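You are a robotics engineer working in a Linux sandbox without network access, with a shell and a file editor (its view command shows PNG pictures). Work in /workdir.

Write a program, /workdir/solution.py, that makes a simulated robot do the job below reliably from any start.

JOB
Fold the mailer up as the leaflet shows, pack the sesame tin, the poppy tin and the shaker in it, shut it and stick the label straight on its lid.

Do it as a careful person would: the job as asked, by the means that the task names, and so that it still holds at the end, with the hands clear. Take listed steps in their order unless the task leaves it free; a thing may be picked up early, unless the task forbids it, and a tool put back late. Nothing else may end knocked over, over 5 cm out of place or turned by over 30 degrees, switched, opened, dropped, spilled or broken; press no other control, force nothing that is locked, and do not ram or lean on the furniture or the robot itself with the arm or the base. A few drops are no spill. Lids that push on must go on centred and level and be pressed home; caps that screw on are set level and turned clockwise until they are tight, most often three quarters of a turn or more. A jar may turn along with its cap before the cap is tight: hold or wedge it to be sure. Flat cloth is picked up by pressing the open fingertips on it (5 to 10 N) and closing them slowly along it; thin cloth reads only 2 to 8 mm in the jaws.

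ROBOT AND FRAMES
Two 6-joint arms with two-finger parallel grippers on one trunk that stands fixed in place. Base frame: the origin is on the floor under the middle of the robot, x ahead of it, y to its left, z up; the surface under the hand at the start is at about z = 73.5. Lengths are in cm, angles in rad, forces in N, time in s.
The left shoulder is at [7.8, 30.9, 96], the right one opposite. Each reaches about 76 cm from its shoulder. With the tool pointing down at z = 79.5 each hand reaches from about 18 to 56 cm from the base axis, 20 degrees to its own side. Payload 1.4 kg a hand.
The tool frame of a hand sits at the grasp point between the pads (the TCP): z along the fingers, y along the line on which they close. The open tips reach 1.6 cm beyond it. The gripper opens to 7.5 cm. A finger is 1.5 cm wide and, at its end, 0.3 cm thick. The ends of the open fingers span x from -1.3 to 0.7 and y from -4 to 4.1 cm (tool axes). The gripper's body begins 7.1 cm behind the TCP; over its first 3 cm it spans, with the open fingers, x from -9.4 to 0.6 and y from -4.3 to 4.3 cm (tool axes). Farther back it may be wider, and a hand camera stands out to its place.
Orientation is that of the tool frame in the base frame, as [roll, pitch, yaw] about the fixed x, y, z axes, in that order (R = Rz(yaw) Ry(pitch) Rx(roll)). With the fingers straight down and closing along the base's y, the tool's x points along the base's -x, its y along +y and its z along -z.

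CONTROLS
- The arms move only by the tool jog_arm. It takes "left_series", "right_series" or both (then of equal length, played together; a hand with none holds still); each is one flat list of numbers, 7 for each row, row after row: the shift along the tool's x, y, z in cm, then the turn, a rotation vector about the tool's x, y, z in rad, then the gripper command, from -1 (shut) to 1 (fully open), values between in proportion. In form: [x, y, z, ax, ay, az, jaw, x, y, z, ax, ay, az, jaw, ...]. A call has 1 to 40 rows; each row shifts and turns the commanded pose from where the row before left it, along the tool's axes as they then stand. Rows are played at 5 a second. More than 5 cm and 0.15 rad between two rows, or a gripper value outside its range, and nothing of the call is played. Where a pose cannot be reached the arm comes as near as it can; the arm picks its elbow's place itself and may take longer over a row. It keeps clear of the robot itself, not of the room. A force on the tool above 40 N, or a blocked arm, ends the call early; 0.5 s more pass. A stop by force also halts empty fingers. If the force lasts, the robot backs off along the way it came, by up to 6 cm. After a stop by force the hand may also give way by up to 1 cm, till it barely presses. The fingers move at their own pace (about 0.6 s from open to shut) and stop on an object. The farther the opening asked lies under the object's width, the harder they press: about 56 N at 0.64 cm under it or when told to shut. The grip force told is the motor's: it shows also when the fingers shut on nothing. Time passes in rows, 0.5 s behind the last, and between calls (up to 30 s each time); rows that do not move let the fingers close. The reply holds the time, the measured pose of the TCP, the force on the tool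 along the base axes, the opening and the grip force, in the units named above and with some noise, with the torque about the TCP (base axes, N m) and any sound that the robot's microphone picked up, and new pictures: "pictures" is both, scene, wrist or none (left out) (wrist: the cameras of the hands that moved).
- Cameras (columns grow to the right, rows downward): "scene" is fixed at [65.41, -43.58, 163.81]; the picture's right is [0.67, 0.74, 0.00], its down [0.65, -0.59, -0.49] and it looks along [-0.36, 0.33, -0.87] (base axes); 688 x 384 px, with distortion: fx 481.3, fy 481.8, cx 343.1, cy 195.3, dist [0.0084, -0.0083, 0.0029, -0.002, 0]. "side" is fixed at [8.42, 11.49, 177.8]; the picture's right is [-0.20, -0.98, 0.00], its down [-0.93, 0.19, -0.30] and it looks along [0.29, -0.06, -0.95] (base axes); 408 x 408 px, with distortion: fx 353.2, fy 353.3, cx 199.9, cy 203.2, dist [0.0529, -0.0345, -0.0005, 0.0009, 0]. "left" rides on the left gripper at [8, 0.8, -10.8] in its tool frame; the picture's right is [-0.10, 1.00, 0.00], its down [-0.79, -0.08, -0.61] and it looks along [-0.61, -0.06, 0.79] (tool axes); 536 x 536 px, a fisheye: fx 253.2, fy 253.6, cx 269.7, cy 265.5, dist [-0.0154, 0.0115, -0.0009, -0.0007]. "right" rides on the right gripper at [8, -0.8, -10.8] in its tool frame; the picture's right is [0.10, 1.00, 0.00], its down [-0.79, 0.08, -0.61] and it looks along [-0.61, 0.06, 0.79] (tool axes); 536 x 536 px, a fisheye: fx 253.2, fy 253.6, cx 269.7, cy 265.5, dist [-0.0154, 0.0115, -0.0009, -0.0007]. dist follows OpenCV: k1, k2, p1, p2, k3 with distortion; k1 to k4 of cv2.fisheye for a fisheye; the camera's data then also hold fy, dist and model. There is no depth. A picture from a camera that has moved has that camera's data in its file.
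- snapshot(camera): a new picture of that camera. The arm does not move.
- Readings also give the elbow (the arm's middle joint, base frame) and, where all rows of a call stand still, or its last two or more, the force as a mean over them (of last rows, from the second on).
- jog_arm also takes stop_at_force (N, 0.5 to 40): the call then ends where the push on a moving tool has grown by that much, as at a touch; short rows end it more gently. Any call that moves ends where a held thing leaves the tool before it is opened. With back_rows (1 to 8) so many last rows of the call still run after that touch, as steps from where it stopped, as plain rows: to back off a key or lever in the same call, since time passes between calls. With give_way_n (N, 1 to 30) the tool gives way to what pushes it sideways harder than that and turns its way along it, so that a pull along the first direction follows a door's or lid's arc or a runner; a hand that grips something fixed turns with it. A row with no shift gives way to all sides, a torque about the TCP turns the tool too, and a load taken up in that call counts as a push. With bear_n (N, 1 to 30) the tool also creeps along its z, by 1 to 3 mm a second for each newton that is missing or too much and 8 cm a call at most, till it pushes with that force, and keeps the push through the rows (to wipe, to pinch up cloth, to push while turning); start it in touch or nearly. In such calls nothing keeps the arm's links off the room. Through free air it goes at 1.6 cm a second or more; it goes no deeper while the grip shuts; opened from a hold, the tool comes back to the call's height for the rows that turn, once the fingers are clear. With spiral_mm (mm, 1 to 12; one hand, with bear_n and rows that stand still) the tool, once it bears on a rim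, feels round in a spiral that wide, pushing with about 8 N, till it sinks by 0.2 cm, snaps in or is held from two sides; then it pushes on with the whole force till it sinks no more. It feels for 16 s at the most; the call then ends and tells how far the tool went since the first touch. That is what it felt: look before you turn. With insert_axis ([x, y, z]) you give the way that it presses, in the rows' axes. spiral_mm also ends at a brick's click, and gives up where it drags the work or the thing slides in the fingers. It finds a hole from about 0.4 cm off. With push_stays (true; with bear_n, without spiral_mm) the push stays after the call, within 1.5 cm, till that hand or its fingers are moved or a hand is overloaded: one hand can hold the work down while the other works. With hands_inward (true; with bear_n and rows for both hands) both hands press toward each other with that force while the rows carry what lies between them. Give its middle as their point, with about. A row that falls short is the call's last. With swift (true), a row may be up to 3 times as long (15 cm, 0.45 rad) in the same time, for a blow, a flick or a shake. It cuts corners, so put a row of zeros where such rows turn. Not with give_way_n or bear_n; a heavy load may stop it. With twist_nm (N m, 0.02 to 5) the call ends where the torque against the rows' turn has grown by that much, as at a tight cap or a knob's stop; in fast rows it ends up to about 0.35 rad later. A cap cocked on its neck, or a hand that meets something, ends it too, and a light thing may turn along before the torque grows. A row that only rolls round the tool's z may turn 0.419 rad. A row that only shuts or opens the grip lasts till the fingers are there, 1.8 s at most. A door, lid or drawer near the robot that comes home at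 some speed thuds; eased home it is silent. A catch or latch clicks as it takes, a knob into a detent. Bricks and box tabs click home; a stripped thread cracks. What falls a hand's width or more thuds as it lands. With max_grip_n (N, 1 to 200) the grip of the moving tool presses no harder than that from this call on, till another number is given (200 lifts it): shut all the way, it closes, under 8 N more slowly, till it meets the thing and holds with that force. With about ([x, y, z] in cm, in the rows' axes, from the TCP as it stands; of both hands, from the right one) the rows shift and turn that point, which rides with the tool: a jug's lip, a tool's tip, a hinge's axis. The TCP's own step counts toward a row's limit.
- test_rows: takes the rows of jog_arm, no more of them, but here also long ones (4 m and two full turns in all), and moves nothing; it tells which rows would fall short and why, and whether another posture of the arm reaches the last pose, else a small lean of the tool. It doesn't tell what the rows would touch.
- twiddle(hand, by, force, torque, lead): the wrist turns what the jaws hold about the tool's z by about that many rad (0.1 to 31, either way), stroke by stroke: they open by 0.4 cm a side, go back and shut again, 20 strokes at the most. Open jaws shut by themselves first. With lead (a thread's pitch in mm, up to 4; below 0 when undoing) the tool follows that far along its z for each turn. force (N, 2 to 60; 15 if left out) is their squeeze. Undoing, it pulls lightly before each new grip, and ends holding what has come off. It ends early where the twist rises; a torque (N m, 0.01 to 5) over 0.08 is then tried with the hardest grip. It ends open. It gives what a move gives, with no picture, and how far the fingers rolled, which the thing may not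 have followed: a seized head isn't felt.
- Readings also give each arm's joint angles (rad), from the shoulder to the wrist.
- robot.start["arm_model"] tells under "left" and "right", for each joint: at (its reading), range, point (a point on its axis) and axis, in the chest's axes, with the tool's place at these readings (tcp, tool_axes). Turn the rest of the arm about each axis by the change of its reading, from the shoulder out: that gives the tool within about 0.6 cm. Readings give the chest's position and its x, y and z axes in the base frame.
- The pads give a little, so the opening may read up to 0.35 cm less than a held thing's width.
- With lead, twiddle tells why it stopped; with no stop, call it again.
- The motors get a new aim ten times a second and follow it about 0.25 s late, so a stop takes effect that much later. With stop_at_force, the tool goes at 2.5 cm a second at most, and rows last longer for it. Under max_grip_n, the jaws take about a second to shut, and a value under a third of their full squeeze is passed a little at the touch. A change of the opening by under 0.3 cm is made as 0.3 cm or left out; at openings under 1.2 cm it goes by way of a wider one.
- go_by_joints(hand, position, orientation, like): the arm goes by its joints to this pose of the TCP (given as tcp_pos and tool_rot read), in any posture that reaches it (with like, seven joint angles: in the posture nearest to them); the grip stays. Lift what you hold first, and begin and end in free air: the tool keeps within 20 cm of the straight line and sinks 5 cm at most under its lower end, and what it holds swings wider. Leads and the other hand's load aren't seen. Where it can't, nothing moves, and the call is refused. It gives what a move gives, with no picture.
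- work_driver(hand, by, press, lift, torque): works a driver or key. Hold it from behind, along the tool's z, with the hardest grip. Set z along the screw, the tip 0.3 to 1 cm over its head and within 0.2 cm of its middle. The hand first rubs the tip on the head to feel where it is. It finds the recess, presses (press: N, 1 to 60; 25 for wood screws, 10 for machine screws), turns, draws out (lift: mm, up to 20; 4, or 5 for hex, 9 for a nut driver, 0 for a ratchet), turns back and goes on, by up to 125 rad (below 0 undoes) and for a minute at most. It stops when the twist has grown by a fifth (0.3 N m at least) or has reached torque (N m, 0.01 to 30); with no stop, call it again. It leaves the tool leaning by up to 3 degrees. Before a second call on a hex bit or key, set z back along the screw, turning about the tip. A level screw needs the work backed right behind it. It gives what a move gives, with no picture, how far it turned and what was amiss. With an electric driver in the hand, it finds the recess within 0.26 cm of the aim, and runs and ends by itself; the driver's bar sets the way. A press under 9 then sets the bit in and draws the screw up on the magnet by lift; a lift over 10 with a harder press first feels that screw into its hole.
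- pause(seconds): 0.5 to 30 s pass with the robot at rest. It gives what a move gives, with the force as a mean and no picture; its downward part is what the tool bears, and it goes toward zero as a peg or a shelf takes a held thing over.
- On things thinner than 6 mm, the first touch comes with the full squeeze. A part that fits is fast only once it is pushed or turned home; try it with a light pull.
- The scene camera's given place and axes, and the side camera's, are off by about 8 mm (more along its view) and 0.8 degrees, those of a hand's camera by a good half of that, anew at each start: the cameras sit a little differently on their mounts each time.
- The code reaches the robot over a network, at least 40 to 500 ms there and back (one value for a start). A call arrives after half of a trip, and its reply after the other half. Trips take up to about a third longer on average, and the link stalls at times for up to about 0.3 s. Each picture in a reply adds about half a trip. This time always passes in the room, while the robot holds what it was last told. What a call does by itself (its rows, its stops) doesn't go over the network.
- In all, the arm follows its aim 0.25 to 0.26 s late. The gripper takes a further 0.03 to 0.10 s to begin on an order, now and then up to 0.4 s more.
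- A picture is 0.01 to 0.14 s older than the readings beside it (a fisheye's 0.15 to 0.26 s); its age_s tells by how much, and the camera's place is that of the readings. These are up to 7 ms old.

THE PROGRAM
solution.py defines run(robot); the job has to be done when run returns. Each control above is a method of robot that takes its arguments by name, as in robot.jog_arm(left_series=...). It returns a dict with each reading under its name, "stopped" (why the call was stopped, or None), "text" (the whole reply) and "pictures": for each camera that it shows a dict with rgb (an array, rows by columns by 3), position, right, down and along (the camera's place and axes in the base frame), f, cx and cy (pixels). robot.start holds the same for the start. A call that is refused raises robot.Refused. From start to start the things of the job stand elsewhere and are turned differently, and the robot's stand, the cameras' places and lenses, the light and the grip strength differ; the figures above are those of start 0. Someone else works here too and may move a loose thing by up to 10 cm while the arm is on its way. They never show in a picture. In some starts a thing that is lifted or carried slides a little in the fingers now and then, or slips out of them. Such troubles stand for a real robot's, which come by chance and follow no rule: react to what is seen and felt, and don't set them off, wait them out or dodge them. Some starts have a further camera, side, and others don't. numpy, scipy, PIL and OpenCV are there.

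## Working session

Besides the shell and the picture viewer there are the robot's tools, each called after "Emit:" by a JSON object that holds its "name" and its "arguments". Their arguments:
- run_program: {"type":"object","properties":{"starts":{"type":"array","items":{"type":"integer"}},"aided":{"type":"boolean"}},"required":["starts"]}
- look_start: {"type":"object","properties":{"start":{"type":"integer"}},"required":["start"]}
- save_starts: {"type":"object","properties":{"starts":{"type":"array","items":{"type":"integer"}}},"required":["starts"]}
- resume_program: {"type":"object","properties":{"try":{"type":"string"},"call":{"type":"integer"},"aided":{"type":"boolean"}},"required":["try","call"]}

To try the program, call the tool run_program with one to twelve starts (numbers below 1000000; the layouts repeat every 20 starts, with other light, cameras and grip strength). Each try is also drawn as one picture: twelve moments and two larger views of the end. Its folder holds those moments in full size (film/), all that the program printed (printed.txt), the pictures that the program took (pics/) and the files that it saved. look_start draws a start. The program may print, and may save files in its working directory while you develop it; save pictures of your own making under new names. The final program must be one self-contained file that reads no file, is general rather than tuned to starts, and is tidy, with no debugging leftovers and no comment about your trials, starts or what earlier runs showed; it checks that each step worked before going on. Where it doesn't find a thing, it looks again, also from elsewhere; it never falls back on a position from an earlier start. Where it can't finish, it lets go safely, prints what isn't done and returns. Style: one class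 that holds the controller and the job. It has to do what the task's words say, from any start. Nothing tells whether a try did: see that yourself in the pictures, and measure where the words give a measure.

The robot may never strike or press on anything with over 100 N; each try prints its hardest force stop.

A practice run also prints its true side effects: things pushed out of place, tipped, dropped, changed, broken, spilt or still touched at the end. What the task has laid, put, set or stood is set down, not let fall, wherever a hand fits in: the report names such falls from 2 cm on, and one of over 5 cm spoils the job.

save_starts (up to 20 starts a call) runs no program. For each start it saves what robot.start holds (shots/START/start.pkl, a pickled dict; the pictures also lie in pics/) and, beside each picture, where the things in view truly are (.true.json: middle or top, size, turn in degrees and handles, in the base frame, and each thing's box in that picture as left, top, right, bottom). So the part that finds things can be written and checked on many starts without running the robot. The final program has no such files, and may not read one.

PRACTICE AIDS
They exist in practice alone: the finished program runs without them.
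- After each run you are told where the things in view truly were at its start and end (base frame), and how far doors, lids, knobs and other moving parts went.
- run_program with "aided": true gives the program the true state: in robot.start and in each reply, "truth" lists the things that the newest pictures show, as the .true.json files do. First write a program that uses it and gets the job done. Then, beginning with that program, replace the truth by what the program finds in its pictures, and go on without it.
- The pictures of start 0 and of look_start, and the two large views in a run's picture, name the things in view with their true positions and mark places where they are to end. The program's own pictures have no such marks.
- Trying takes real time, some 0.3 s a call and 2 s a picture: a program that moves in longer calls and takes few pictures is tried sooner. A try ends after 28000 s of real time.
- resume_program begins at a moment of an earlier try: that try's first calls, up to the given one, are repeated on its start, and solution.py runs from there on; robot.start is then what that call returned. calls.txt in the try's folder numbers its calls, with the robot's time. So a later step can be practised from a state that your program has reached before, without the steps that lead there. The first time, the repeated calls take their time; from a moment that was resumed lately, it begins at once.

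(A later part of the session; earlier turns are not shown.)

```bash
cd /workdir/dev; cat lib1.py; cat mk.sh show.sh
```

```text
import numpy as np, pickle, cv2
from scipy.spatial.transform import Rotation as Rot
np.set_printoptions(precision=1,suppress=True,linewidth=220)
HANDS=('left','right'); SIGN={'left':1,'right':-1}
def rot(v): return cv2.Rodrigues(np.asarray(v,float))[0]
def rvec(R): return Rot.from_matrix(R).as_rotvec()
def pose(p=(0,0,0),R=np.eye(3)):
    T=np.eye(4);T[:3,:3]=R;T[:3,3]=p;return T
def inv(T): return pose(-T[:3,:3].T@T[:3,3],T[:3,:3].T)
def apply(T,P): return np.asarray(P,float)@T[:3,:3].T+T[:3,3]
def Rx(d): return rot([np.radians(d),0,0])
def Ry(d): return rot([0,np.radians(d),0])
def Rz(d): return rot([0,0,np.radians(d)])
DOWN=np.diag([-1.,1,-1]); T0=np.array([[0,0,1.],[0,1,0],[-1,0,0]])
LIM=np.array([[-2.583,3.019],[-1.535,2.059],[0.035,3.054],[-1.535,1.535],[0.035,3.106],[-2.059,2.059]])
def fk(h,q):
    s=SIGN[h];R1=rot([0,0,-s*q[0]]);R2=R1@rot([0,q[1],0]);R3=R2@rot([0,q[2]-np.pi/2,0]);R4=R3@rot([0,q[3],0])
    R=R4@rot([0,0,s*(q[4]-np.pi/2)])@rot([-s*q[5],0,0])@T0
    return pose(np.array([6,30*s,96])+R1@[2,0,0]+R2@[0,0,26.4]+R3@[24.5,0,6]+R4@[7.4,0,0]+R@[4.4,0,16.63],R)
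def ik(h,T):
    s=SIGN[h];W=T[:3,3]-T[:3,:3]@[4.4,0,16.63]-[6,30*s,96];a=np.arctan2(W[1],W[0])
    M=rot([0,0,-a])@T[:3,:3]@T0.T
    b=np.arctan2(-M[2,0],M[0,0]);c=np.arcsin(np.clip(M[1,0],-1,1));d=np.arctan2(-M[1,2],M[1,1])
    x=np.hypot(W[0],W[1])-2-7.4*np.cos(b);z=W[2]+7.4*np.sin(b);L=np.hypot(24.5,6);r=np.hypot(x,z)
    ce=(r*r-26.4**2-L*L)/(2*26.4*L);e=np.arccos(np.clip(ce,-1,1))
    q1=np.arctan2(x,z)-np.arctan2(L*np.sin(e),26.4+L*np.cos(e));q2=e+np.arctan2(6,24.5)
    q=np.array([-s*a,q1,q2,b-q1-q2+np.pi/2,s*c+np.pi/2,-s*d])
    return q,min(np.min(q-LIM[:,0]),np.min(LIM[:,1]-q),(26.4+L-r)/10)
def grav(h,q):
    s=SIGN[h];R2=rot([0,q[1],0]);R3=R2@rot([0,q[2]-np.pi/2,0]);R4=R3@rot([0,q[3],0]);R5=R4@rot([0,0,s*(q[4]-np.pi/2)]);R=R5@rot([-s*q[5],0,0])@T0
    P1=np.zeros(3);P2=R2@[0,0,26.4];P3=P2+R3@[24.5,0,6];W=P3+R4@[7.4,0,0]
    P=[P1,P1,P2,P3,W,W];y=np.array([0,1.,0]);A=[0*y,y,y,y,s*R4[:,2],-s*R5[:,0]]
    ms=[(1,P2/2,1.24),(2,(P2+P3)/2,0.85),(3,W+R4@[0,0,3.95],0.46),(4,W+R5@[3.5,0,0],0.35),(5,W+R@[0,0,7.6],0.6)]
    return np.array([sum(np.cross(c-P[j],[0,0,-9.81*m])@A[j]/100 for i,c,m in ms if i>=j) for j in range(6)])
def mix(A,B,t,c=np.zeros(3)):
    R=A[:3,:3]@rot(t*rvec(A[:3,:3].T@B[:3,:3]));return pose((1-t)*apply(A,c)+t*apply(B,c)-R@c,R)
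TIP=np.array([0,0,1.6]);KP=np.array([80,80,80,10,10,10.])
L,RT='left','right';OTHER={L:RT,RT:L};X,Y,Z=np.eye(3)
BAND=np.array([4,11,10,8,5,4])*1e-3;SAG=np.array([1,-3,9,-6,0,2])*1e-3
FLEX=np.array([.1,0,.03,.1,.12,.1])
def sin(a): return np.sin(np.radians(a))
def cos(a): return np.cos(np.radians(a))
def ori(head=0,pitch=0,lean=0): return Rz(head)@Rx(lean)@Ry(-pitch)@DOWN
class Stop(Exception): pass
class Dev:
    def __init__(s,robot,cal=None,frame=None):
        s.robot=robot;s.r=robot.start;s.cal=cal or {h:np.zeros(17) for h in HANDS};s.B=frame if frame is not None else np.eye(4)
        s.cmd={h:s.read(h) for h in HANDS};s.m=1;s.steps=[]
        s.now={h:dict(T=s.true(h),w=(s.r[h+'_width'] if s.r[h+'_grasp_force']<5 else 0),F=np.zeros(3),c=TIP,v=3) for h in HANDS};s.last=dict(s.now)
        s.q={h:ik(h,s.true(h))[0] for h in HANDS};s.drag={h:np.zeros(6) for h in HANDS}
        s.n=0;s.f=open('log.txt','w');s.keep=[];s.ang={};s.mem={}
    def restore(s,path,n):
        s.__dict__.update(pickle.load(open(path,'rb'))[n]);s.steps=[];s.last=dict(s.now)
    def log(s,*a): print(*a,file=s.f,flush=True)
    def read(s,h): return pose(s.r[h+'_tcp_pos'],Rot.from_euler('xyz',s.r[h+'_tool_rot']).as_matrix())
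    def dq(s,h,q): x=s.cal[h];return np.radians(x[:6]+np.r_[0,x[12:17]]*grav(h,q))
    def true(s,h): q,_=ik(h,s.read(h));e=ik(h,s.cmd[h])[0]-q-SAG;return fk(h,q+s.dq(h,q)-FLEX*(e-np.clip(e,-BAND,BAND)))
    def hand(s,h): return h if s.m>0 else OTHER[h]
    def loc(s,h,c=None): h=s.hand(h);return apply(inv(s.B)@s.true(h),s.now[h]['c'] if c is None else c)*[1,s.m,1]
    def tr(s,n): return [t for t in s.r['truth'] if t['name']==n][0]
    def reframe(s): t=([t for t in s.r['truth'] if t['name']=='mailer'] or [s.tr('mailer lid')])[0];t={'yaw':np.degrees(np.arctan2(*np.subtract(s.tr('mailer right wall top')['centre'],s.tr('mailer left wall top')['centre'])[1::-1])),**t} if 'yaw' not in t else t;s.B=pose([*t['centre'][:2],73.5],Rz(t['yaw']+90))
    def to(s,h,p=None,R=None,w=None,F=(0,0,0),c=None,v=3,also=False):
        h=s.hand(h);M=np.diag([1.,s.m,1]);A=s.last[h];B=s.B[:3,:3]
        c=A['c'] if c is None else M@np.array(c,float);R=A['T'][:3,:3] if R is None else B@M@R@M
        p=apply(A['T'],c) if p is None else apply(s.B,M@np.array(p,float))
        s.last[h]=dict(T=pose(p-R@c,R),w=A['w'] if w is None else w,F=B@M@np.array(F,float),c=c,v=v)
        if not also: s.steps.append({})
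        s.steps[-1][h]=s.last[h]
    def hold(s,n=1): s.steps+=[{}]*n
    def rows(s):
        hands=sorted({h for st in s.steps for h in st}) or [L];cur=dict(s.now);out=[]
        for st in s.steps:
            n=1
            for h,b in st.items():
                a=cur[h];n=max(n,np.linalg.norm(apply(b['T'],b['c'])-apply(a['T'],b['c']))/b['v'],np.linalg.norm(rvec(a['T'][:3,:3].T@b['T'][:3,:3]))/0.12,np.linalg.norm(b["F"]-a["F"])/(7 if b["v"]<8 else 30),abs(b['w']-a['w'])/2.5)
            n=int(np.ceil(n-1e-6))
            for i in range(1,n+1):
                t=i/n;out.append({h:dict(st[h],T=mix(cur[h]['T'],st[h]['T'],t,st[h]['c']),w=cur[h]['w']*(1-t)+st[h]['w']*t,F=cur[h]['F']*(1-t)+st[h]['F']*t) if h in st else cur[h] for h in hands})
            cur.update(st)
        s.steps=[];return out
    def command(s,h,a):
        q,m=ik(h,a['T']);s.worst=min(s.worst,(m,h,tuple(q.round(2))));p=apply(a['T'],a['c'])
        J=np.array([(apply(fk(h,q+e*1e-4),a['c'])-p)*100 for e in np.eye(6)]) if m>0 else np.zeros((6,3))
        s.drag[h]=np.clip(s.drag[h]+(q-s.q[h])*1.5,-BAND,BAND);s.q[h]=q
        return fk(h,q-s.dq(h,q)+J@a['F']/KP*(1+FLEX)+SAG+.7*s.drag[h])
    def play(s,tag='',pics='none',**kw):
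        P=s.rows()
        k=0
        while k<len(P):
            a={h+'_series':[] for h in P[0]};s.worst=(9,);big=0
            for row in P[k:k+40]:
                for h,b in row.items():
                    C=s.command(h,b);d=inv(s.cmd[h])@C;s.cmd[h]=C;s.now[h]=b;t=rvec(d[:3,:3]);big=max(big,np.linalg.norm(t)/.149,np.linalg.norm(d[:3,3])/4.99)
                    a[h+'_series']+=[round(float(x),5) for x in(*d[:3,3],*t,min(1,b['w']/3.75-1))]
            s.r=s.robot.jog_arm(**a,pictures=pics if k+40>=len(P) else 'none',**kw,**({'swift':True} if big>1 else {}));s.n+=1
            extra=[l for l in s.r['text'].split('\n') if not l.startswith(('left_','right_','chest','time','stops so')) and 'allow' not in l]
            s.log(s.n,tag,'t',round(s.r['time']),*[e.replace('out of reach, approached as far as the arm can','SHORT')[:90] for e in extra],*(['LIMIT',*s.worst[1:2],np.array(s.worst[2])] if s.worst[0]<.12 else []))
            for h in P[0]:
                b=s.now[h];p=apply(inv(s.B)@s.true(h),b['c']);s.log('   ',h[0],p,'e',p-apply(inv(s.B)@b['T'],b['c']),'F',np.round(s.r[h+'_wrist_force']).astype(int),'w',round(s.r[h+'_width'],1))
            for h in HANDS:
                if s.r['stopped'] or h+' hand out of reach' in s.r['text']: s.cmd[h]=s.read(h);s.now[h]=dict(s.now[h],T=s.true(h),F=np.zeros(3))
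            s.state(tag)
            if 'left the tool' in s.r['text']:
                import re;k=min(len(P)-1,k+int(re.search(r'stopped in row (\d+)',s.r['text'])[1])-1);P=[{**s.last,**row} for row in P];continue
            k+=40
            if s.r['stopped'] or 'out of reach' in s.r['text']:
                s.bad=getattr(s,'bad',0)+1
                if s.bad>2: raise Stop
                break
        s.last=dict(s.now);return s.r
    def snap(s,c,tag=''):
        r=s.robot.snapshot(camera=s.hand(c) if c in HANDS else c);s.n+=1;s.r={**s.r,**r};s.log(s.n,'snap',c,tag);s.state(tag)
    def state(s,tag=''):
        short=lambda n:''.join(w[0] for w in n.split()[1:]).upper();A={}
        for t in s.r.get('truth') or []:
            if t['name']=='mailer': A['M']=f"{t['centre']}{t['yaw']+90:.0f}/{t['tilt']:.0f}".replace(' ','')
            if 'now' in t: A[short(t['name'])]=int(round(t['now']))
        s.log('      ',*[f'{k}={v}' for k,v in sorted(A.items()) if s.ang.get(k,0)!=v]);s.ang.update(A)
        s.keep.append((s.n,tag,s.r,dict(s.cmd)));s.mem[s.n]=pickle.loads(pickle.dumps({k:s.__dict__[k] for k in('cal','B','cmd','now','q','drag','n','ang')}))
    def save(s): pickle.dump(s.keep,open('keep.pkl','wb'));pickle.dump(s.mem,open('mem.pkl','wb'))
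CAL16={'right':np.array([0.1,-0.28,-0.46,-0.67,0.39,0.14,0.16,0.6,-0.48,-0.1,-0.31,-0.16,0.02,0.11,0.64,0.5,0.51]),'left':np.array([-0.43,0.02,-0.83,0.43,1.91,7.91,0.03,0.33,-0.1,-0.3,-0.12,-0.11,0.01,0.22,0.23,0.97,0.31])}
def run(robot):
    d=Dev(robot,CAL16,pose([28.3,-1.7,73.5],Rz(1.35)))
    if RESUME:
        import base64;d.__dict__.update(pickle.loads(base64.b64decode(RESUME)));d.last=dict(d.now)
    try: job(d)
    except Stop: pass
    finally: d.save()
RESUME=None
#!/bin/bash
# mk.sh exp.py [run call] : build solution.py (optionally with saved controller state) and dry-run it
cd /workdir/dev; cat lib1.py prim.py $1 > ../solution.py
[ -n "$2" ] && python3 -c "
import pickle,base64,glob
print('RESUME=',base64.b64encode(pickle.dumps(pickle.load(open(glob.glob('../runs/$2*/mem.pkl')[0],'rb'))[$3])))" >> ../solution.py
python3 dry.py
#!/bin/bash
# show.sh [pattern] [run]
cd /workdir/runs; cd ${2:-$(ls -t | head -1)}; pwd
sed -n "/${1:-.}/,\$p" log.txt | awk '/^[0-9]/{printf "\n"} {printf "%s", $0}' | sed 's/  */ /g; s/\[ /[/g' | cut -c1-${W:-330}; echo
```

```bash
cd /workdir/dev; cat prim.py; cat e19.py
```

```text
def tilted(head,tilt,toward): return Rz(toward)@Ry(-tilt)@Rz(head-toward)@DOWN
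def pin(d,p,R,w=0,F=14,z=.28,h=RT,up=9):
    p=np.array([*p,z]);d.to(h,p+up*Z,R,w,c=TIP);d.to(h,p+1.2*Z);d.to(h,p,v=.6);d.to(h,F=-F*Z)
def unpin(d,h=RT,up=9):
    p=apply(inv(d.B)@d.last[d.hand(h)]['T'],TIP)*[1,d.m,1];d.to(h);d.to(h,p+up*Z,c=TIP)
def arc(d,hinge,out,r,angles,v=2,h=L,lift=.28,R=None):
    hinge=np.array([*hinge,0.]);out=np.array([*out,0.])
    for a in angles: d.to(h,hinge+r*(cos(a)*out+sin(a)*Z)+.28*Z+lift*(sin(a)*out-cos(a)*Z),R,v=v)
def W(d,p): return apply(inv(d.B),p)
def WR(d,R): return d.B[:3,:3].T@R
def stage(d,name,q,tilt=30):
    t=d.tr(name);p=np.array(t['centre']);p[2]=73.5+2.0;q=np.array([*q,p[2]]);az=lambda p:np.degrees(np.arctan2(p[1]-30,p[0]-6))
    c=[-.6,0,0];p[2]+=.1;q[2]+=.1
    d.to(L,W(d,p+9*Z),WR(d,ori(az(p),tilt)),7.5,c=c,v=4);d.to(L,W(d,p),v=2);d.hold();d.to(L,w=3);d.hold(2);d.to(L,W(d,p+7*Z));d.to(L,W(d,q+7*Z),WR(d,ori(az(q),tilt)));d.to(L,W(d,q),v=1.5);d.hold();d.to(L,w=7.5);d.hold();d.to(L,W(d,q+9*Z));d.play('stage')
def slide(d,to,u=2,v=12.5,F=4,mu=.8):
    R=tilted(-60,12,-55)
    def both(p,**k): d.to(L,p,R,0,c=TIP,**k);d.m=-1;d.to(L,p,R,0,c=TIP,also=True,**k);d.m=1
    p=np.array([u,v,.28]);both(p+9*Z);both(p+Z);both(p,v=.6);both(p,F=-F*Z);d.play('press')
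    d.B=pose([to[0],to[1],73.5],Rz(to[2]))
    for k in range(3):
        for d.m in(1,-1):
            e=(p-d.loc(L))*[1,1,0];n=np.linalg.norm(e);d.to(L,F=-F*Z+mu*F*e/max(n,.5),also=d.m<0)
        for d.m in(1,-1):
            e=(p-d.loc(L))*[1,1,0];n=np.linalg.norm(e);d.to(L,p,R,F=-F*Z+mu*F*e/max(n,.5),v=1,also=d.m<0)
        d.m=1;d.play('drag')
    both(p);both(p+9*Z);d.play('up');d.reframe()
def wingT(a,b,lam=0): return pose([5.65,0,.14],Ry(-a))@pose([5.8,0,0],Ry(-lam))@pose([0,9.73,0],Rx(b))
def both(d,p=None,R=None,w=None,**k):
    d.m=1;d.to(L,p,R,w,**k);d.m=-1;d.to(L,p,R,w,also=True,**k);d.m=1
def tilt(d,u,hinge,a,R,z=3,v=17.2,shift=0,**k):
    T=pose([hinge+shift,0,0],Ry(a))@pose([-hinge,0,0]);both(d,apply(T,[u,v,z]),T[:3,:3]@R,c=TIP,**k)
def lift(d,hinge,out,reach,R,side,F=10,w=4,hold=16,top=46,T=1.5):
    out=np.array([*out,0.]);c=[0,side*w/2,1.6];o=np.array([*hinge,0.]);p=o+reach*out
    d.to(L,p+out+7*Z,R,w,c=c)
    for k in range(3):
        d.to(L,p+out+1.5*Z);d.to(L,p+.8*out,v=.5);d.to(L,F=-3*Z);d.to(L,p,F=-3*Z-2*out,v=.4);d.to(L,F=-5*Z-F*out);d.to(RT,F=-hold*Z+.3*F*out,also=True);d.play('push')
        q=d.loc(L);d.to(L,F=-2*Z-F*out);d.to(L,F=-F*out)
        for t in np.linspace(0,1,19)[1:]:
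            a=top*(.6*t+.4*t*t);r=cos(a)*out+sin(a)*Z;d.to(L,o+reach*r,F=-F*(1-.3*t)*r+(.7+T*t)*(cos(a)*Z-sin(a)*out))
        d.play('up');e=d.loc(L)-q+reach*out;ang=np.degrees(np.arctan2(e[2],e@out));rr=np.hypot(e[2],e@out);d.log('ang',round(ang),round(rr-reach,1))
        d.to(L,o+(reach+.7)*r);d.to(RT,F=-hold*Z,also=True);d.to(L,p+1.5*out+3*Z)
        if rr>reach-1 and ang>20: return True
def flat(d,hinge,out,reach,Rf,side,w=3,tag='',F=6,pics='none'):
    out=np.array([*out,0.]);c=[0,side*w/2,1.6];o=np.array([*hinge,0.]);r=reach-1.3
    at=lambda a,z=.28:o+(r*cos(a)+.3*sin(a))*out+(z+r*sin(a)-.3*cos(a))*Z
    d.to(L,o+(reach+.8)*out+.2*Z,Rf(28),w,c=c);d.to(L,o+(reach-.6)*out+.3*Z,v=1)
    for a in(20,40,60,80,100,120,140,160): d.to(L,at(a),Rf(np.interp(a,[20,100],[28,12])),F=2*(cos(a)*Z-sin(a)*out))
    d.to(L,at(180),F=-2*Z);d.to(L,F=-F*Z);d.play('flat '+tag,pics)
    for a in(150,120,90,70): d.to(L,at(a,.6))
    d.to(L,o+3*out+9*Z);d.play('free');d.reframe()
def need(d,name,lo,cam='scene'):
    if not any(t['name']=='mailer '+name for t in d.r['truth']): d.snap(cam)
    t=[t for t in d.r['truth'] if t['name']=='mailer '+name]
    if t and t[0]['now']<lo and hasattr(d.robot,'test_rows'): d.snap('scene');raise Stop
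def backears(d):
    for d.m in(1,-1):
        pin(d,(8,-5),ori(0,10,15),F=16);d.play('pin');d.reframe()
        lift(d,(8,10.48),(0,1),5.32,ori(0,0,-8),1,F=7,T=.8,top=36)
        flat(d,(8,10.48),(0,1),5.32,lambda b:ori(0,3,-b),1,tag='ear')
        unpin(d);d.to(RT,[8,-12,10])
    d.m=1
def backT(a): return pose([5.65,0,.14],Ry(-a))
def baseT(a): return pose([5.65,0,.14],Ry(a))@pose([-5.65,0,-.14])
def tipped(d,rest):
    if not hasattr(d.robot,'test_rows'): return rest
    t=d.tr('mailer');d.B=pose([*t['centre'][:2],73.5],Rz(t['yaw']+90))@pose([-5.65+5.65*cos(t['tilt']),0,0]);return t['tilt']
def earbeta(d,p0=-21,p1=59):
    R=ori(0,p0);p=np.array([2.8,10.48,2.3]);at=lambda a,up=0,**k:d.to(L,apply(backT(a),p)+up*Z,Ry(-a)@R,c=TIP,**k)
    d.to(L,apply(backT(0),p+6*Z),ori(0,-10),4,c=TIP);at(0);d.hold();d.to(L,w=0);d.hold(2);d.play('pinch')
    for a in np.linspace(0,p1-p0,6)[1:]: at(a,F=-a/12*Z)
    d.hold(22);d.play('earbeta')
    for a in(60,45,30,15,0): at(a)
    at(0,F=-2*Z);d.play('free','scene')
def front(d,s0,to=(35,4,0),v=2.5,r=3.6):
    def at(s,A,r=r,**k): T=pose(apply(baseT(s),[-5.65,0,.14]),Ry(A-90));d.to(RT,apply(T,[0,v,r]),T[:3,:3]@ori(90,35),c=TIP,**k)
    e=lambda s:apply(baseT(s),[-11.4,v,.14]);R=ori(90,35);c=[0,3,1.6]
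    d.to(RT,[-4,-14,18],ori(60,25),6,c=c);d.to(RT,e(s0)+[-1.2,0,2.5],R);d.to(RT,e(s0)+[-1.2,0,-2.2],v=2)
    for s in(s0,50,60,72): d.to(RT,e(s)-2.2*Z,v=1.2)
    d.play('pushed','scene');d.to(RT,e(72)-2.3*Z+.3*X,w=0,c=TIP);d.hold(3);d.play('grab')
    if d.r['right_width']<.1 and hasattr(d.robot,'test_rows'): d.snap('scene');raise Stop
    d.to(L,w=3);d.hold(3);d.to(L,[10,11,9],ori(0,-8));d.to(L,[9,24,14],ori(0,10));at(85,95,F=-7*Z+2*X);at(97,105,F=-10*Z+4*X);d.hold(20);d.play('over','scene')
    at(70,88);at(45,85);at(22,85);at(0,88,F=-3*Z);d.play('down')
    d.B=pose([to[0],to[1],73.5],Rz(to[2]));at(0,70)
    for A in(90,110,125,139): at(0,A,F=-A/14*Z)
    d.hold();d.play('roll','both');d.reframe()
    def press(a,T=0,off=0,phi=0,r=4.3): n=np.array([-sin(a),0,-cos(a)]);d.to(L,np.array([-5.65-r*cos(a),9,.14+r*sin(a)])+(.35+off)*n,ori(-25,14,-13),0,c=TIP,F=T*np.array([sin(phi),0,-cos(phi)]),v=2)
    press(135,off=5);press(135,off=1);press(135);press(137,14,phi=18);at(0,139,F=-2*Z,also=True);d.play('take')
    press(143,18,phi=15);at(0,139,w=2.5,also=True);at(0,132,r=7.5);d.play('out');d.to(RT,[-3,-8,12],ori(90,25))
    press(152,24,phi=10);d.hold(12);d.play('press')
    press(135,10,phi=20);press(115,5,phi=30);press(95,off=.5);press(85,off=2);d.to(L,[-9,15,9],ori(-60,20));d.play('free','scene');d.reframe();need(d,'front wall',70)
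def holdwall(d,v=-5):
    p=np.array([-5.65,v,3]);R=ori(90,25);d.to(RT,p-6*R[:,2],R,4,c=TIP);d.to(RT,p);d.hold();d.to(RT,w=0);d.hold(2);d.to(RT,F=-5*Z)
def letwall(d):
    d.to(RT);d.to(RT,w=3);d.hold(3);d.to(RT,[-5.65,-8,9]);d.to(RT,[-4,-18,12],ori(40,15))
def frontear(d):
    R=ori(-90,38);n=lambda e:np.array([cos(e),-sin(e),0]);at=lambda e:np.array([-5.65+3.6*sin(e),10.48+3.6*cos(e),3])-.6*n(e)
    def go(p,w,**k): d.to(L,p,R,w,c=[0,w/2,1.6],**k)
    go(at(-35)+6*Z,0);go(at(-35),0)
    for e in(0,25,50,75,100,120): go(at(e),max(0,at(e)[0]+6.6),F=n(e),v=1.2)
    go([-3.2,7.4,3],2.8,v=1);go([-5.4,7,3],0);d.hold(2);d.play('sweep')
def frontears(d):
    holdwall(d);d.B=pose([40,8,73.5]);d.to(RT,[-5.65,-5,3.3],ori(90,25),v=1);d.to(RT,[-5.65,-5,3],F=-3*Z);d.play('hold');d.reframe()
    frontear(d);d.to(L,F=-3*Z);d.to(RT);d.to(RT,w=3);d.hold(2);d.to(RT,[-5.65,-8,9]);d.m=-1;frontear(d)
    for d.m in(1,-1): d.to(L,[-3.3,9,3],w=5.5,c=TIP);d.hold(2);d.to(L,[-3.5,12.5,3.5]);d.to(L,[-4,16,11]);d.to(L,[-6,26,16],ori(-45,15),4)
    d.play('free','scene');d.reframe()
def pol(a,r,o=(10.83,.14)): return np.array([0,o[0]+r*cos(a),o[1]+r*sin(a)])
def rock(d,top=47):
    def at(a,z=2.6,**k): T=pose([0,-10.83,0],Rx(a))@pose([0,10.83,0]);d.to(RT,apply(T,[-5.65,-5,z]),T[:3,:3]@ori(90,5),c=TIP,**k)
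    at(0,9,w=4);at(0);d.hold();d.to(RT,w=0);d.hold(2)
    for a in np.linspace(0,top,4)[1:]: at(a,F=-2*Z)
    d.hold(10);d.play('rock')
    for a in np.linspace(top,0,4)[1:]: at(a)
    d.to(RT,w=3);d.hold(2);at(0,9);d.to(RT,[-6,-28,18],ori(30,15));d.play('free');d.reframe()
def holdback(d,a0=29,a1=88):
    R=ori(0,-34);p=np.array([2.2,-10.48,2.4]);at=lambda a,**k:d.to(RT,apply(backT(a),p),Ry(-a)@R,c=TIP,**k)
    d.to(RT,apply(backT(a0),p)+7*Z-X,Ry(-a0-8)@R,4,c=TIP);at(a0);d.hold();d.to(RT,w=0);d.hold(2);d.play('earpinch')
    for a in np.linspace(a0,a1,5)[1:]: at(a,F=-(a-a0)/6*Z)
    d.play('holdback','both')
def roll(d,u=0,P=30,r=3.4):
    A=(10.83,5.93)
    def at(p,w,lean,P=P,**k): d.to(L,p+u*X,ori(0,P,-lean),w,c=[0,-w/2,1.6],**k)
    at(pol(42,19),0,22,10);at(pol(7,13.3),0,22,10);at(pol(8,11.2),0,28,10,v=1)
    for a in(20,35,50,65,80,88): at(pol(a,np.interp(a,[10,65],[11,5.8+r])),np.interp(a,[40,80],[0,6.5]),np.interp(a,[10,50],[28,45]),np.interp(a,[10,50],[10,P]),F=-a/50*Y,v=1.2)
    d.play('upright','both');need(d,d.hand(L)+' outer wall',70)
    for b in(15,30,45,60,75,90): at(pol(86+b,r,A),6.5,45,F=(1.5+b/90)*pol(175+b,1,(0,0)),v=.8)
    def at(y,z,w,lean,**k): d.to(L,[u,y,z],ori(0,P,-lean),w,c=[0,w/2,1.6],**k)
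    at(11.2,3.3,4.8,40);at(11.1,3.1,3.8,28,F=-1*Z);at(11.1,2.6,3.4,14,F=-1*Z);at(11.1,1.9,3.2,0,F=-1*Z);d.play('half')
    at(11,1.9,1.6,0);d.to(L,[u,10.5,1.9],w=0,c=TIP);d.hold(2);d.play('squeeze')
    d.hold(2);d.to(L,[u,10.5,1],F=-18*Z,v=.2);d.hold(2);d.play('slide',max_grip_n=6)
    d.to(L);d.to(L,w=3);d.hold(2);d.to(L,[u,10.5,3]);d.play('open','both',max_grip_n=200)
def job(d):
    holdwall(d,-2.5);d.B=pose([42,8,73.5]);d.to(RT,[-5.65,-2.5,3.3],ori(90,25),v=1);d.to(RT,[-5.65,-2.5,3]);letwall(d);d.play('move','scene');d.reframe()
    holdback(d,40);d.reframe();roll(d);d.to(L,w=0);d.hold(2);d.to(L,F=-5*Z)
    d.to(RT);d.to(RT,w=3);d.hold(2);d.to(RT,[0,-10.5,10],ori(0,40));d.play('swap','scene');d.reframe();d.m=-1;roll(d)
    d.to(RT,w=3);d.hold(2);both(d,[-1,10.5,9]);both(d,[-3,20,13],ori(0,20));d.play('free','both')
```

```bash
cd /workdir/dev; for f in e20 e21 e22 e23 e24; do echo "#### $f"; cat $f.py; done
```

```text
#### e20
def pack(d,name,v,u=.1,P=20):
    if not any(t['name']==name for t in d.r['truth']): d.snap('scene')
    t=d.tr(name);p=np.array(t['centre']);p[2]=73.5+2.1;az=np.degrees(np.arctan2(p[1]-30,p[0]-6));c=[-.4,0,0];D=t['size'][0]
    d.to(L,W(d,p+9*Z),WR(d,ori(az,P)),7.5,c=c,v=4);d.to(L,W(d,p),v=2);d.hold();d.to(L,w=D-1.5);d.hold(2);d.to(L,W(d,p+9*Z))
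    R=Ry(-10)@ori(-90,P);d.to(L,[u-4,20,11.5],R);d.to(L,[u-1,v,11.5]);d.play('carry','both');d.to(L,[u,v,4],v=2);d.to(L,[u,v,2.7],v=.7);d.hold();d.to(L,w=D+.7);d.hold(3);d.play('put');d.to(L,[u,v,9]);d.to(L,[u-2,v,11]);d.to(L,[u-4,22,11.5]);d.play('out','scene');d.reframe()
def lidT(a): return pose([5.65,0,5.94],Ry(-a))
def wing(d,R,z,also):
    n=lambda e:np.array([-cos(e),-sin(e),0]);at=lambda e:np.array([5.65-3.2*sin(e),9.73+3.2*cos(e),z])-.6*n(e)
    P=[(at(-35)+[0,5,0],0,0*X,3),(at(-35),0,0*X,2)]+[(at(e),max(0,6.7-at(e)[0]),n(e),1.2) for e in(0,25,50,75,100,120)]+[([3.5,7.3,z],2.7,0*X,1),([5.4,7,z],0,0*X,1)]
    return [dict(p=p,R=R,w=w,F=F,v=v,c=[0,-np.sign(R[0,1])*w/2,1.6]) for p,w,F,v in P]
def wings(d):
    d.to(L,[-2,23,12],Ry(-10)@ori(0,0),0);d.to(RT,[0,-22,16],ori(60,30),0,also=True)
    d.to(L,[6,20,12],Ry(-10)@ori(90,-35),0);d.to(RT,[8,-22,17],ori(90,50),0,also=True)
    for a,b in zip(wing(d,ori(90,-48),12,0),wing(d,ori(-90,60),13.5,1)):
        d.m=1;d.to(L,**a);d.m=-1;d.to(L,**b,also=True)
    d.m=1;d.hold(20);d.play('wings','both')
def flap(d,top=130):
    d.to(RT,[4,-8.5,13.5],w=5.5,c=TIP);d.hold(2);d.to(RT,[4,-13,14]);d.to(RT,[8,-14,21],ori(90,50),0)
    at=lambda a,off=.45:np.array([5.65-3.8*sin(a)+off*cos(a),-6,16.94+3.8*cos(a)+off*sin(a)])
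    d.to(RT,at(0,2.5))
    for a in np.linspace(0,top,8): d.to(RT,at(a),F=3*(at(a,0)-at(a,1)),v=1)
    d.hold(5);d.play('flap','both')
    for a in(100,70): d.to(RT,at(a,1))
    d.to(RT,at(60,2)+[0,-7,2]);d.to(RT,[-12,-12,16],ori(90,40))
    d.to(L,[4,8.5,12],w=5.5,c=TIP);d.hold(2);d.to(L,[4,14,14]);d.to(L,[9,14,14],Ry(-10)@ori(90,-35),0);d.play('free','both');d.reframe()
def job(d):
    d.bad=2
    stage(d,'sesame tin',(54,29),38);pack(d,'sesame tin',-5.7);pack(d,'poppy tin',.4);pack(d,'shaker',6)
    wings(d);flap(d);d.snap('side')
#### e21
def pack(d,name,v,u=.1,P=20):
    if not any(t['name']==name for t in d.r['truth']): d.snap('scene')
    t=d.tr(name);p=np.array(t['centre']);p[2]=73.5+2.1;az=np.degrees(np.arctan2(p[1]-30,p[0]-6));c=[-.4,0,0];D=t['size'][0]
    d.to(L,W(d,p+9*Z),WR(d,ori(az,P)),7.5,c=c,v=4);d.to(L,W(d,p),v=2);d.hold();d.to(L,w=D-1.5);d.hold(2);d.to(L,W(d,p+9*Z))
    R=Ry(-10)@ori(-90,P);d.to(L,[u-4,20,11.5],R);d.to(L,[u-1,v,11.5]);d.play('carry','both');d.to(L,[u,v,4],v=2);d.to(L,[u,v,2.7],v=.7);d.hold();d.to(L,w=D+.7);d.hold(3);d.play('put');d.to(L,[u,v,9]);d.to(L,[u-2,v,11]);d.to(L,[u-4,22,11.5]);d.play('out','scene');d.reframe()
def lidT(a): return pose([5.65,0,5.94],Ry(-a))
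def wing(d,R,z,r=3.7):
    n=lambda e:np.array([-cos(e),-sin(e),0]);at=lambda e:np.array([5.65-r*sin(e)-np.interp(e,[0,15,60,110],[0,1.2,.8,0]),9.73+r*cos(e),z])-.6*n(e)
    P=[(at(-35)+[0,5,0],0,0*X,3),(at(-35),0,0*X,2)]+[(at(e),max(0,6.7-at(e)[0]),2.3*n(e),1.2) for e in(0,15,45,75,100,120)]+[([3.3,7,z],2.9,0*X,1),([5.4,6.8,z],0,0*X,1)]
    for i,(p,w,F,v) in enumerate(P):
        d.to(L,p=p,R=R,w=w,F=F,v=v,c=[0,-np.sign(R[0,1])*w/2,1.6])
        if i in(4,6): d.play('sweep','scene')
    d.hold(2);d.play('wing','both')
    if d.r[d.hand(L)+'_width']<.3 and hasattr(d.robot,'test_rows'): raise Stop
def holdfront(d,v=-2):
    p=np.array([-5.65,v,3]);R=ori(90,25);d.to(RT,[-7,-14,11],R,4,c=TIP);d.to(RT,p-6*R[:,2]);d.to(RT,p);d.hold();d.to(RT,w=0);d.hold(2);d.to(RT,F=-16*Z)
def wings(d):
    d.to(L,[-2,23,12],Ry(-10)@ori(0,0),0);d.to(L,[6,20,11],Ry(-10)@ori(90,-35),0)
    holdfront(d);d.play('hold','scene');d.reframe();wing(d,ori(90,-48),11.3)
    d.to(L,F=-10*Z);d.to(RT);d.to(RT,w=3);d.hold(2);d.to(RT,[-5.65,-5,9]);d.to(RT,[-4,-20,14],ori(90,40),0);d.to(RT,[7,-21,15],ori(90,50),0);d.play('go','scene');d.reframe()
    d.m=-1;wing(d,ori(-90,60),13.5);d.m=1;d.hold(20)
def flap(d,top=130):
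    d.to(RT,[4,-8.5,13.5],w=5.5,c=TIP);d.hold(2);d.to(RT,[4,-13,14]);d.to(RT,[8,-14,21],ori(90,50),0)
    at=lambda a,off=.45:np.array([5.65-3.8*sin(a)+off*cos(a)-np.interp(a,[0,15,60,110],[0,.8,.5,0]),-3,16.94+3.8*cos(a)+off*sin(a)])
    d.to(RT,at(0,2.5))
    for a in np.linspace(0,top,8): d.to(RT,at(a),F=3*(at(a,0)-at(a,1)),v=1)
    d.hold(5);d.play('flap','both')
    for a in(100,70): d.to(RT,at(a,1))
    d.to(RT,at(60,2)+[0,-7,2]);d.to(RT,[-12,-12,16],ori(90,40))
    d.to(L,[4,8.5,12],w=5.5,c=TIP);d.hold(2);d.to(L,[4,14,14]);d.to(L,[9,14,14],Ry(-10)@ori(90,-35),0);d.play('free','both');d.reframe()
def job(d):
    d.bad=2;d.reframe();wings(d);flap(d);d.snap('side')
#### e22
def lidT(a): return pose([5.65,0,5.94],Ry(-a))
def flap(d,top=125):
    R=ori(90,45);T=lambda a:pose([5.65,-2,16.94],Ry(-a))
    d.to(RT,[4,-8.5,13.5],w=5.5,c=TIP);d.hold(2);d.to(RT,[4,-13,14]);d.to(RT,[5.65,-13,20],R,4);d.to(RT,apply(T(0),[0,0,3]));d.hold();d.to(RT,w=0);d.hold(2)
    for a in(20,45,68): d.to(RT,apply(T(a),[0,0,3]),Ry(-a)@R)
    d.play('twist','scene')
    d.to(RT,apply(T(58),[.2,0,3.2]),w=3,c=[0,-1.5,1.6]);d.to(RT,apply(T(55),[.2,0,4.3]))
    for a,w in((70,4.5),(85,4.5),(100,4.5),(top,4.5)):
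        d.to(RT,apply(T(a),[.2,0,4.3]),w=w,c=[0,-w/2,1.6],F=6*Ry(-a)@-X,v=.8)
        if a==100: d.play('flap','scene')
    d.hold(5);d.play('flap','both');chk(d,'TF',100)
    for a in(100,70): d.to(RT,apply(T(a),[.8,0,4.3]))
    d.to(RT,apply(T(68),[0,-5,9]));d.to(RT,[-12,-12,14],Ry(-25)@ori(90,40),0,c=TIP)
def lid(d,top=63):
    R=ori(90,-48);at=lambda a,p=(-.25,7,5.36),**k:d.to(L,apply(lidT(a),p),Ry(-a)@R,c=TIP,**k)
    for a in np.linspace(0,top,5)[1:]: at(a,F=-(4+a/15)*Z)
    d.hold(12);d.play('lid','both')
    for a in(50,32): at(a,F=-2*Z)
    at(32,(-1.5,8.5,5.8),w=5);d.hold(2);at(32,(-1.5,14,8));d.to(L,[5,14,17],Ry(-15)@ori(90,-30),0);d.play('free','both');d.reframe()
def shut(d):
    R=Ry(-10)@ori(90,-22)
    def A(a,off=.4,F=3,s=9,**k): d.to(L,apply(lidT(a),[off,5,s]),Ry(np.interp(a,[30,60],[0,-5]))@ori(90,-28),0,F=-F*Z,**k)
    def B(u,z,F=0,**k): d.to(RT,[u,-4,z],Ry(-25)@ori(90,40),0,c=TIP,F=F*X,**k)
    A(32,3,0);B(-12,9.5,also=True);A(32,1,0,v=1)
    for a in(40,48,55): A(a,v=.7)
    d.play('half','both')
    B(-7,13);B(-6.8,10.5,v=1);d.to(RT,[-6.2,-4,9.2],F=2*X-2*Z,v=.6);B(-4.6,8.4,4,v=.6);d.play('flapin','both')
    A(63,v=.5);B(-4.9,7.4,4,also=True);d.play('enter','both')
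    A(75,F=6,v=.5);B(-5.3,6.9,2,also=True);d.play('in','both')
    B(-9,8);A(90,F=10,v=.5);d.hold(10);d.play('shut','both');A(90,F=0);A(90,6,0);d.to(L,[-3,20,13],ori(0,20),3);d.to(RT,[-3,-20,13],ori(0,20),3,also=True);d.hold(10);d.play('free','both')
def chk(d,n,lo):
    if d.ang.get(n,999)<lo and hasattr(d.robot,'test_rows'): raise Stop
def job(d):
    d.bad=2;d.hold(20);flap(d);lid(d);shut(d)
#### e23
def lidT(a): return pose([5.65,0,5.94],Ry(-a))
def shut(d,v=0,D=4):
    near=lambda a,f:apply(lidT(a)@pose([0,0,11],Ry(-f)),[.14,v,D]);far=lambda a:apply(lidT(a),[.14,v,7.2])
    def at(a,f,lean,w,N,up=0,**k): d.to(RT,near(a,f)+up*Z,Ry(-lean)@ori(90,28),w,c=[0,w/2,1.6],F=N*(Ry(-a-f)@[-1,0,.2]),**k)
    d.to(L,[10,8,12],ori(-90,45),0)
    at(32,64,20,6.5,0,4);at(32,64,20,6.5,0,1);at(40,68,20,6.5,1,v=.7);at(50,72,20,6.5,1.5,v=.7)
    d.to(L,[9,0,8]);d.to(L,[8.5,0,3.5]);d.to(L,[7,0,3.2],v=.6);d.play('straddle','both')
    for f,lean,N in((85,22,3),(100,25,4.5),(116,28,6.5)): at(52,f,lean,6,N,v=.4);d.to(L,F=-(N-1.5)*X,also=True)
    d.play('push','both')
    at(60,116,30,5.4,6.5,v=.4);at(68,116,32,4.6,6.5,v=.4);d.play('enter','both')
    for a,w,lean in((70,5.5,16),(76,6.5,14)): d.to(RT,far(a),Ry(-lean)@ori(90,28),w,c=[0,-w/2,1.6],F=-3*Z,v=.5);d.to(L,also=True)
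    d.play('in','both')
    d.to(RT,far(90),F=-12*Z,v=.4);d.hold(10);d.play('shut','both')
    d.to(L,[9,1,5]);d.to(L,[8,10,12]);d.to(RT);d.to(RT,[-3,0,13]);d.to(L,[-3,20,13],ori(0,20),3);d.to(RT,[-3,-20,13],ori(0,20),3,c=TIP,also=True);d.hold(10);d.play('free','both')
def job(d):
    d.bad=2;d.reframe();shut(d)
#### e24
def turn(d,to):
    R=Ry(-12)@ori(-90,30);both(d,[0,14,9],R,6,c=TIP);both(d,[0,13,3]);both(d,[0,11.4,3],F=-4*Y,v=.7);d.play('clamp')
    A=d.B;B=pose([*to[:2],73.5],Rz(to[2]))
    for t in(.25,.5,.75,1): d.B=mix(A,B,t);both(d,[0,11.4,3],R,F=-4*Y,v=1)
    both(d,[0,13.5,3]);both(d,[-3,15,9]);d.play('turn','both');d.reframe()
def job(d):
    d.bad=2;d.reframe();turn(d,(44,6,35));BB=d.B;d.to(L,[4,12,11],ori(-100,45),0)
    d.B=pose([48.3,-29.9,81],Rz(-12));lean=45;R=Ry(-lean)@ori(90,-10);c=[0,2,1.6]
    d.to(RT,[-7,0,6],R,4,c=c);d.to(RT,[-6.5,0,-1.2]);d.to(RT,[-4,0,-1.2],v=.6);d.to(RT,[-3,0,.5],v=.4);d.play('at','both');d.to(RT,[-3,0,.6],w=2,c=[0,1,1.6]);d.to(RT,[-3,0,.8],w=0,c=TIP);d.hold(2);d.play('pinch','both')
    d.to(RT,[-2.6,0,3],v=.5);d.to(RT,[-.5,0,6],v=.5);d.to(RT,[-.5,0,9],v=.7);d.B=BB;a=96-lean;l=7.8
    at=lambda a,up=0,**k:d.to(RT,[4.65-l*cos(a),-2.3,5.85+l*sin(a)+up],R,**k)
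    at(a,3);d.play('carry','both');d.snap('left');at(a,.6,v=.6);at(a,-.2,v=.2);d.play('touch','both')
    for a in(40,30,20,12): at(a,v=.4)
    d.play('lay','both');Rl=ori(-100,45)
    def dab(u,v,w): d.to(L,[u,v-2.3,7.3],Rl,w,c=TIP);d.to(L,[u,v-2.3,6],v=.7);d.to(L,F=-7*Z);d.hold()
    dab(3.6,0,0);d.to(L);d.to(L,[3.3,-2.3,7.3]);dab(1.6,.7,0);d.play('press','both')
    d.to(RT,apply(inv(d.B)@d.last[RT]['T'],TIP),w=1.5,c=[0,.75,1.6]);d.hold(2);d.play('open','both');d.to(RT,[-7,-2.3,7.2],v=.4);d.play('pull','both');d.to(RT,[-10,-14,12],ori(45,30));d.to(L);d.to(L,[1,-2.3,7.3]);d.to(L,[2,8,13]);d.play('free','both')
```

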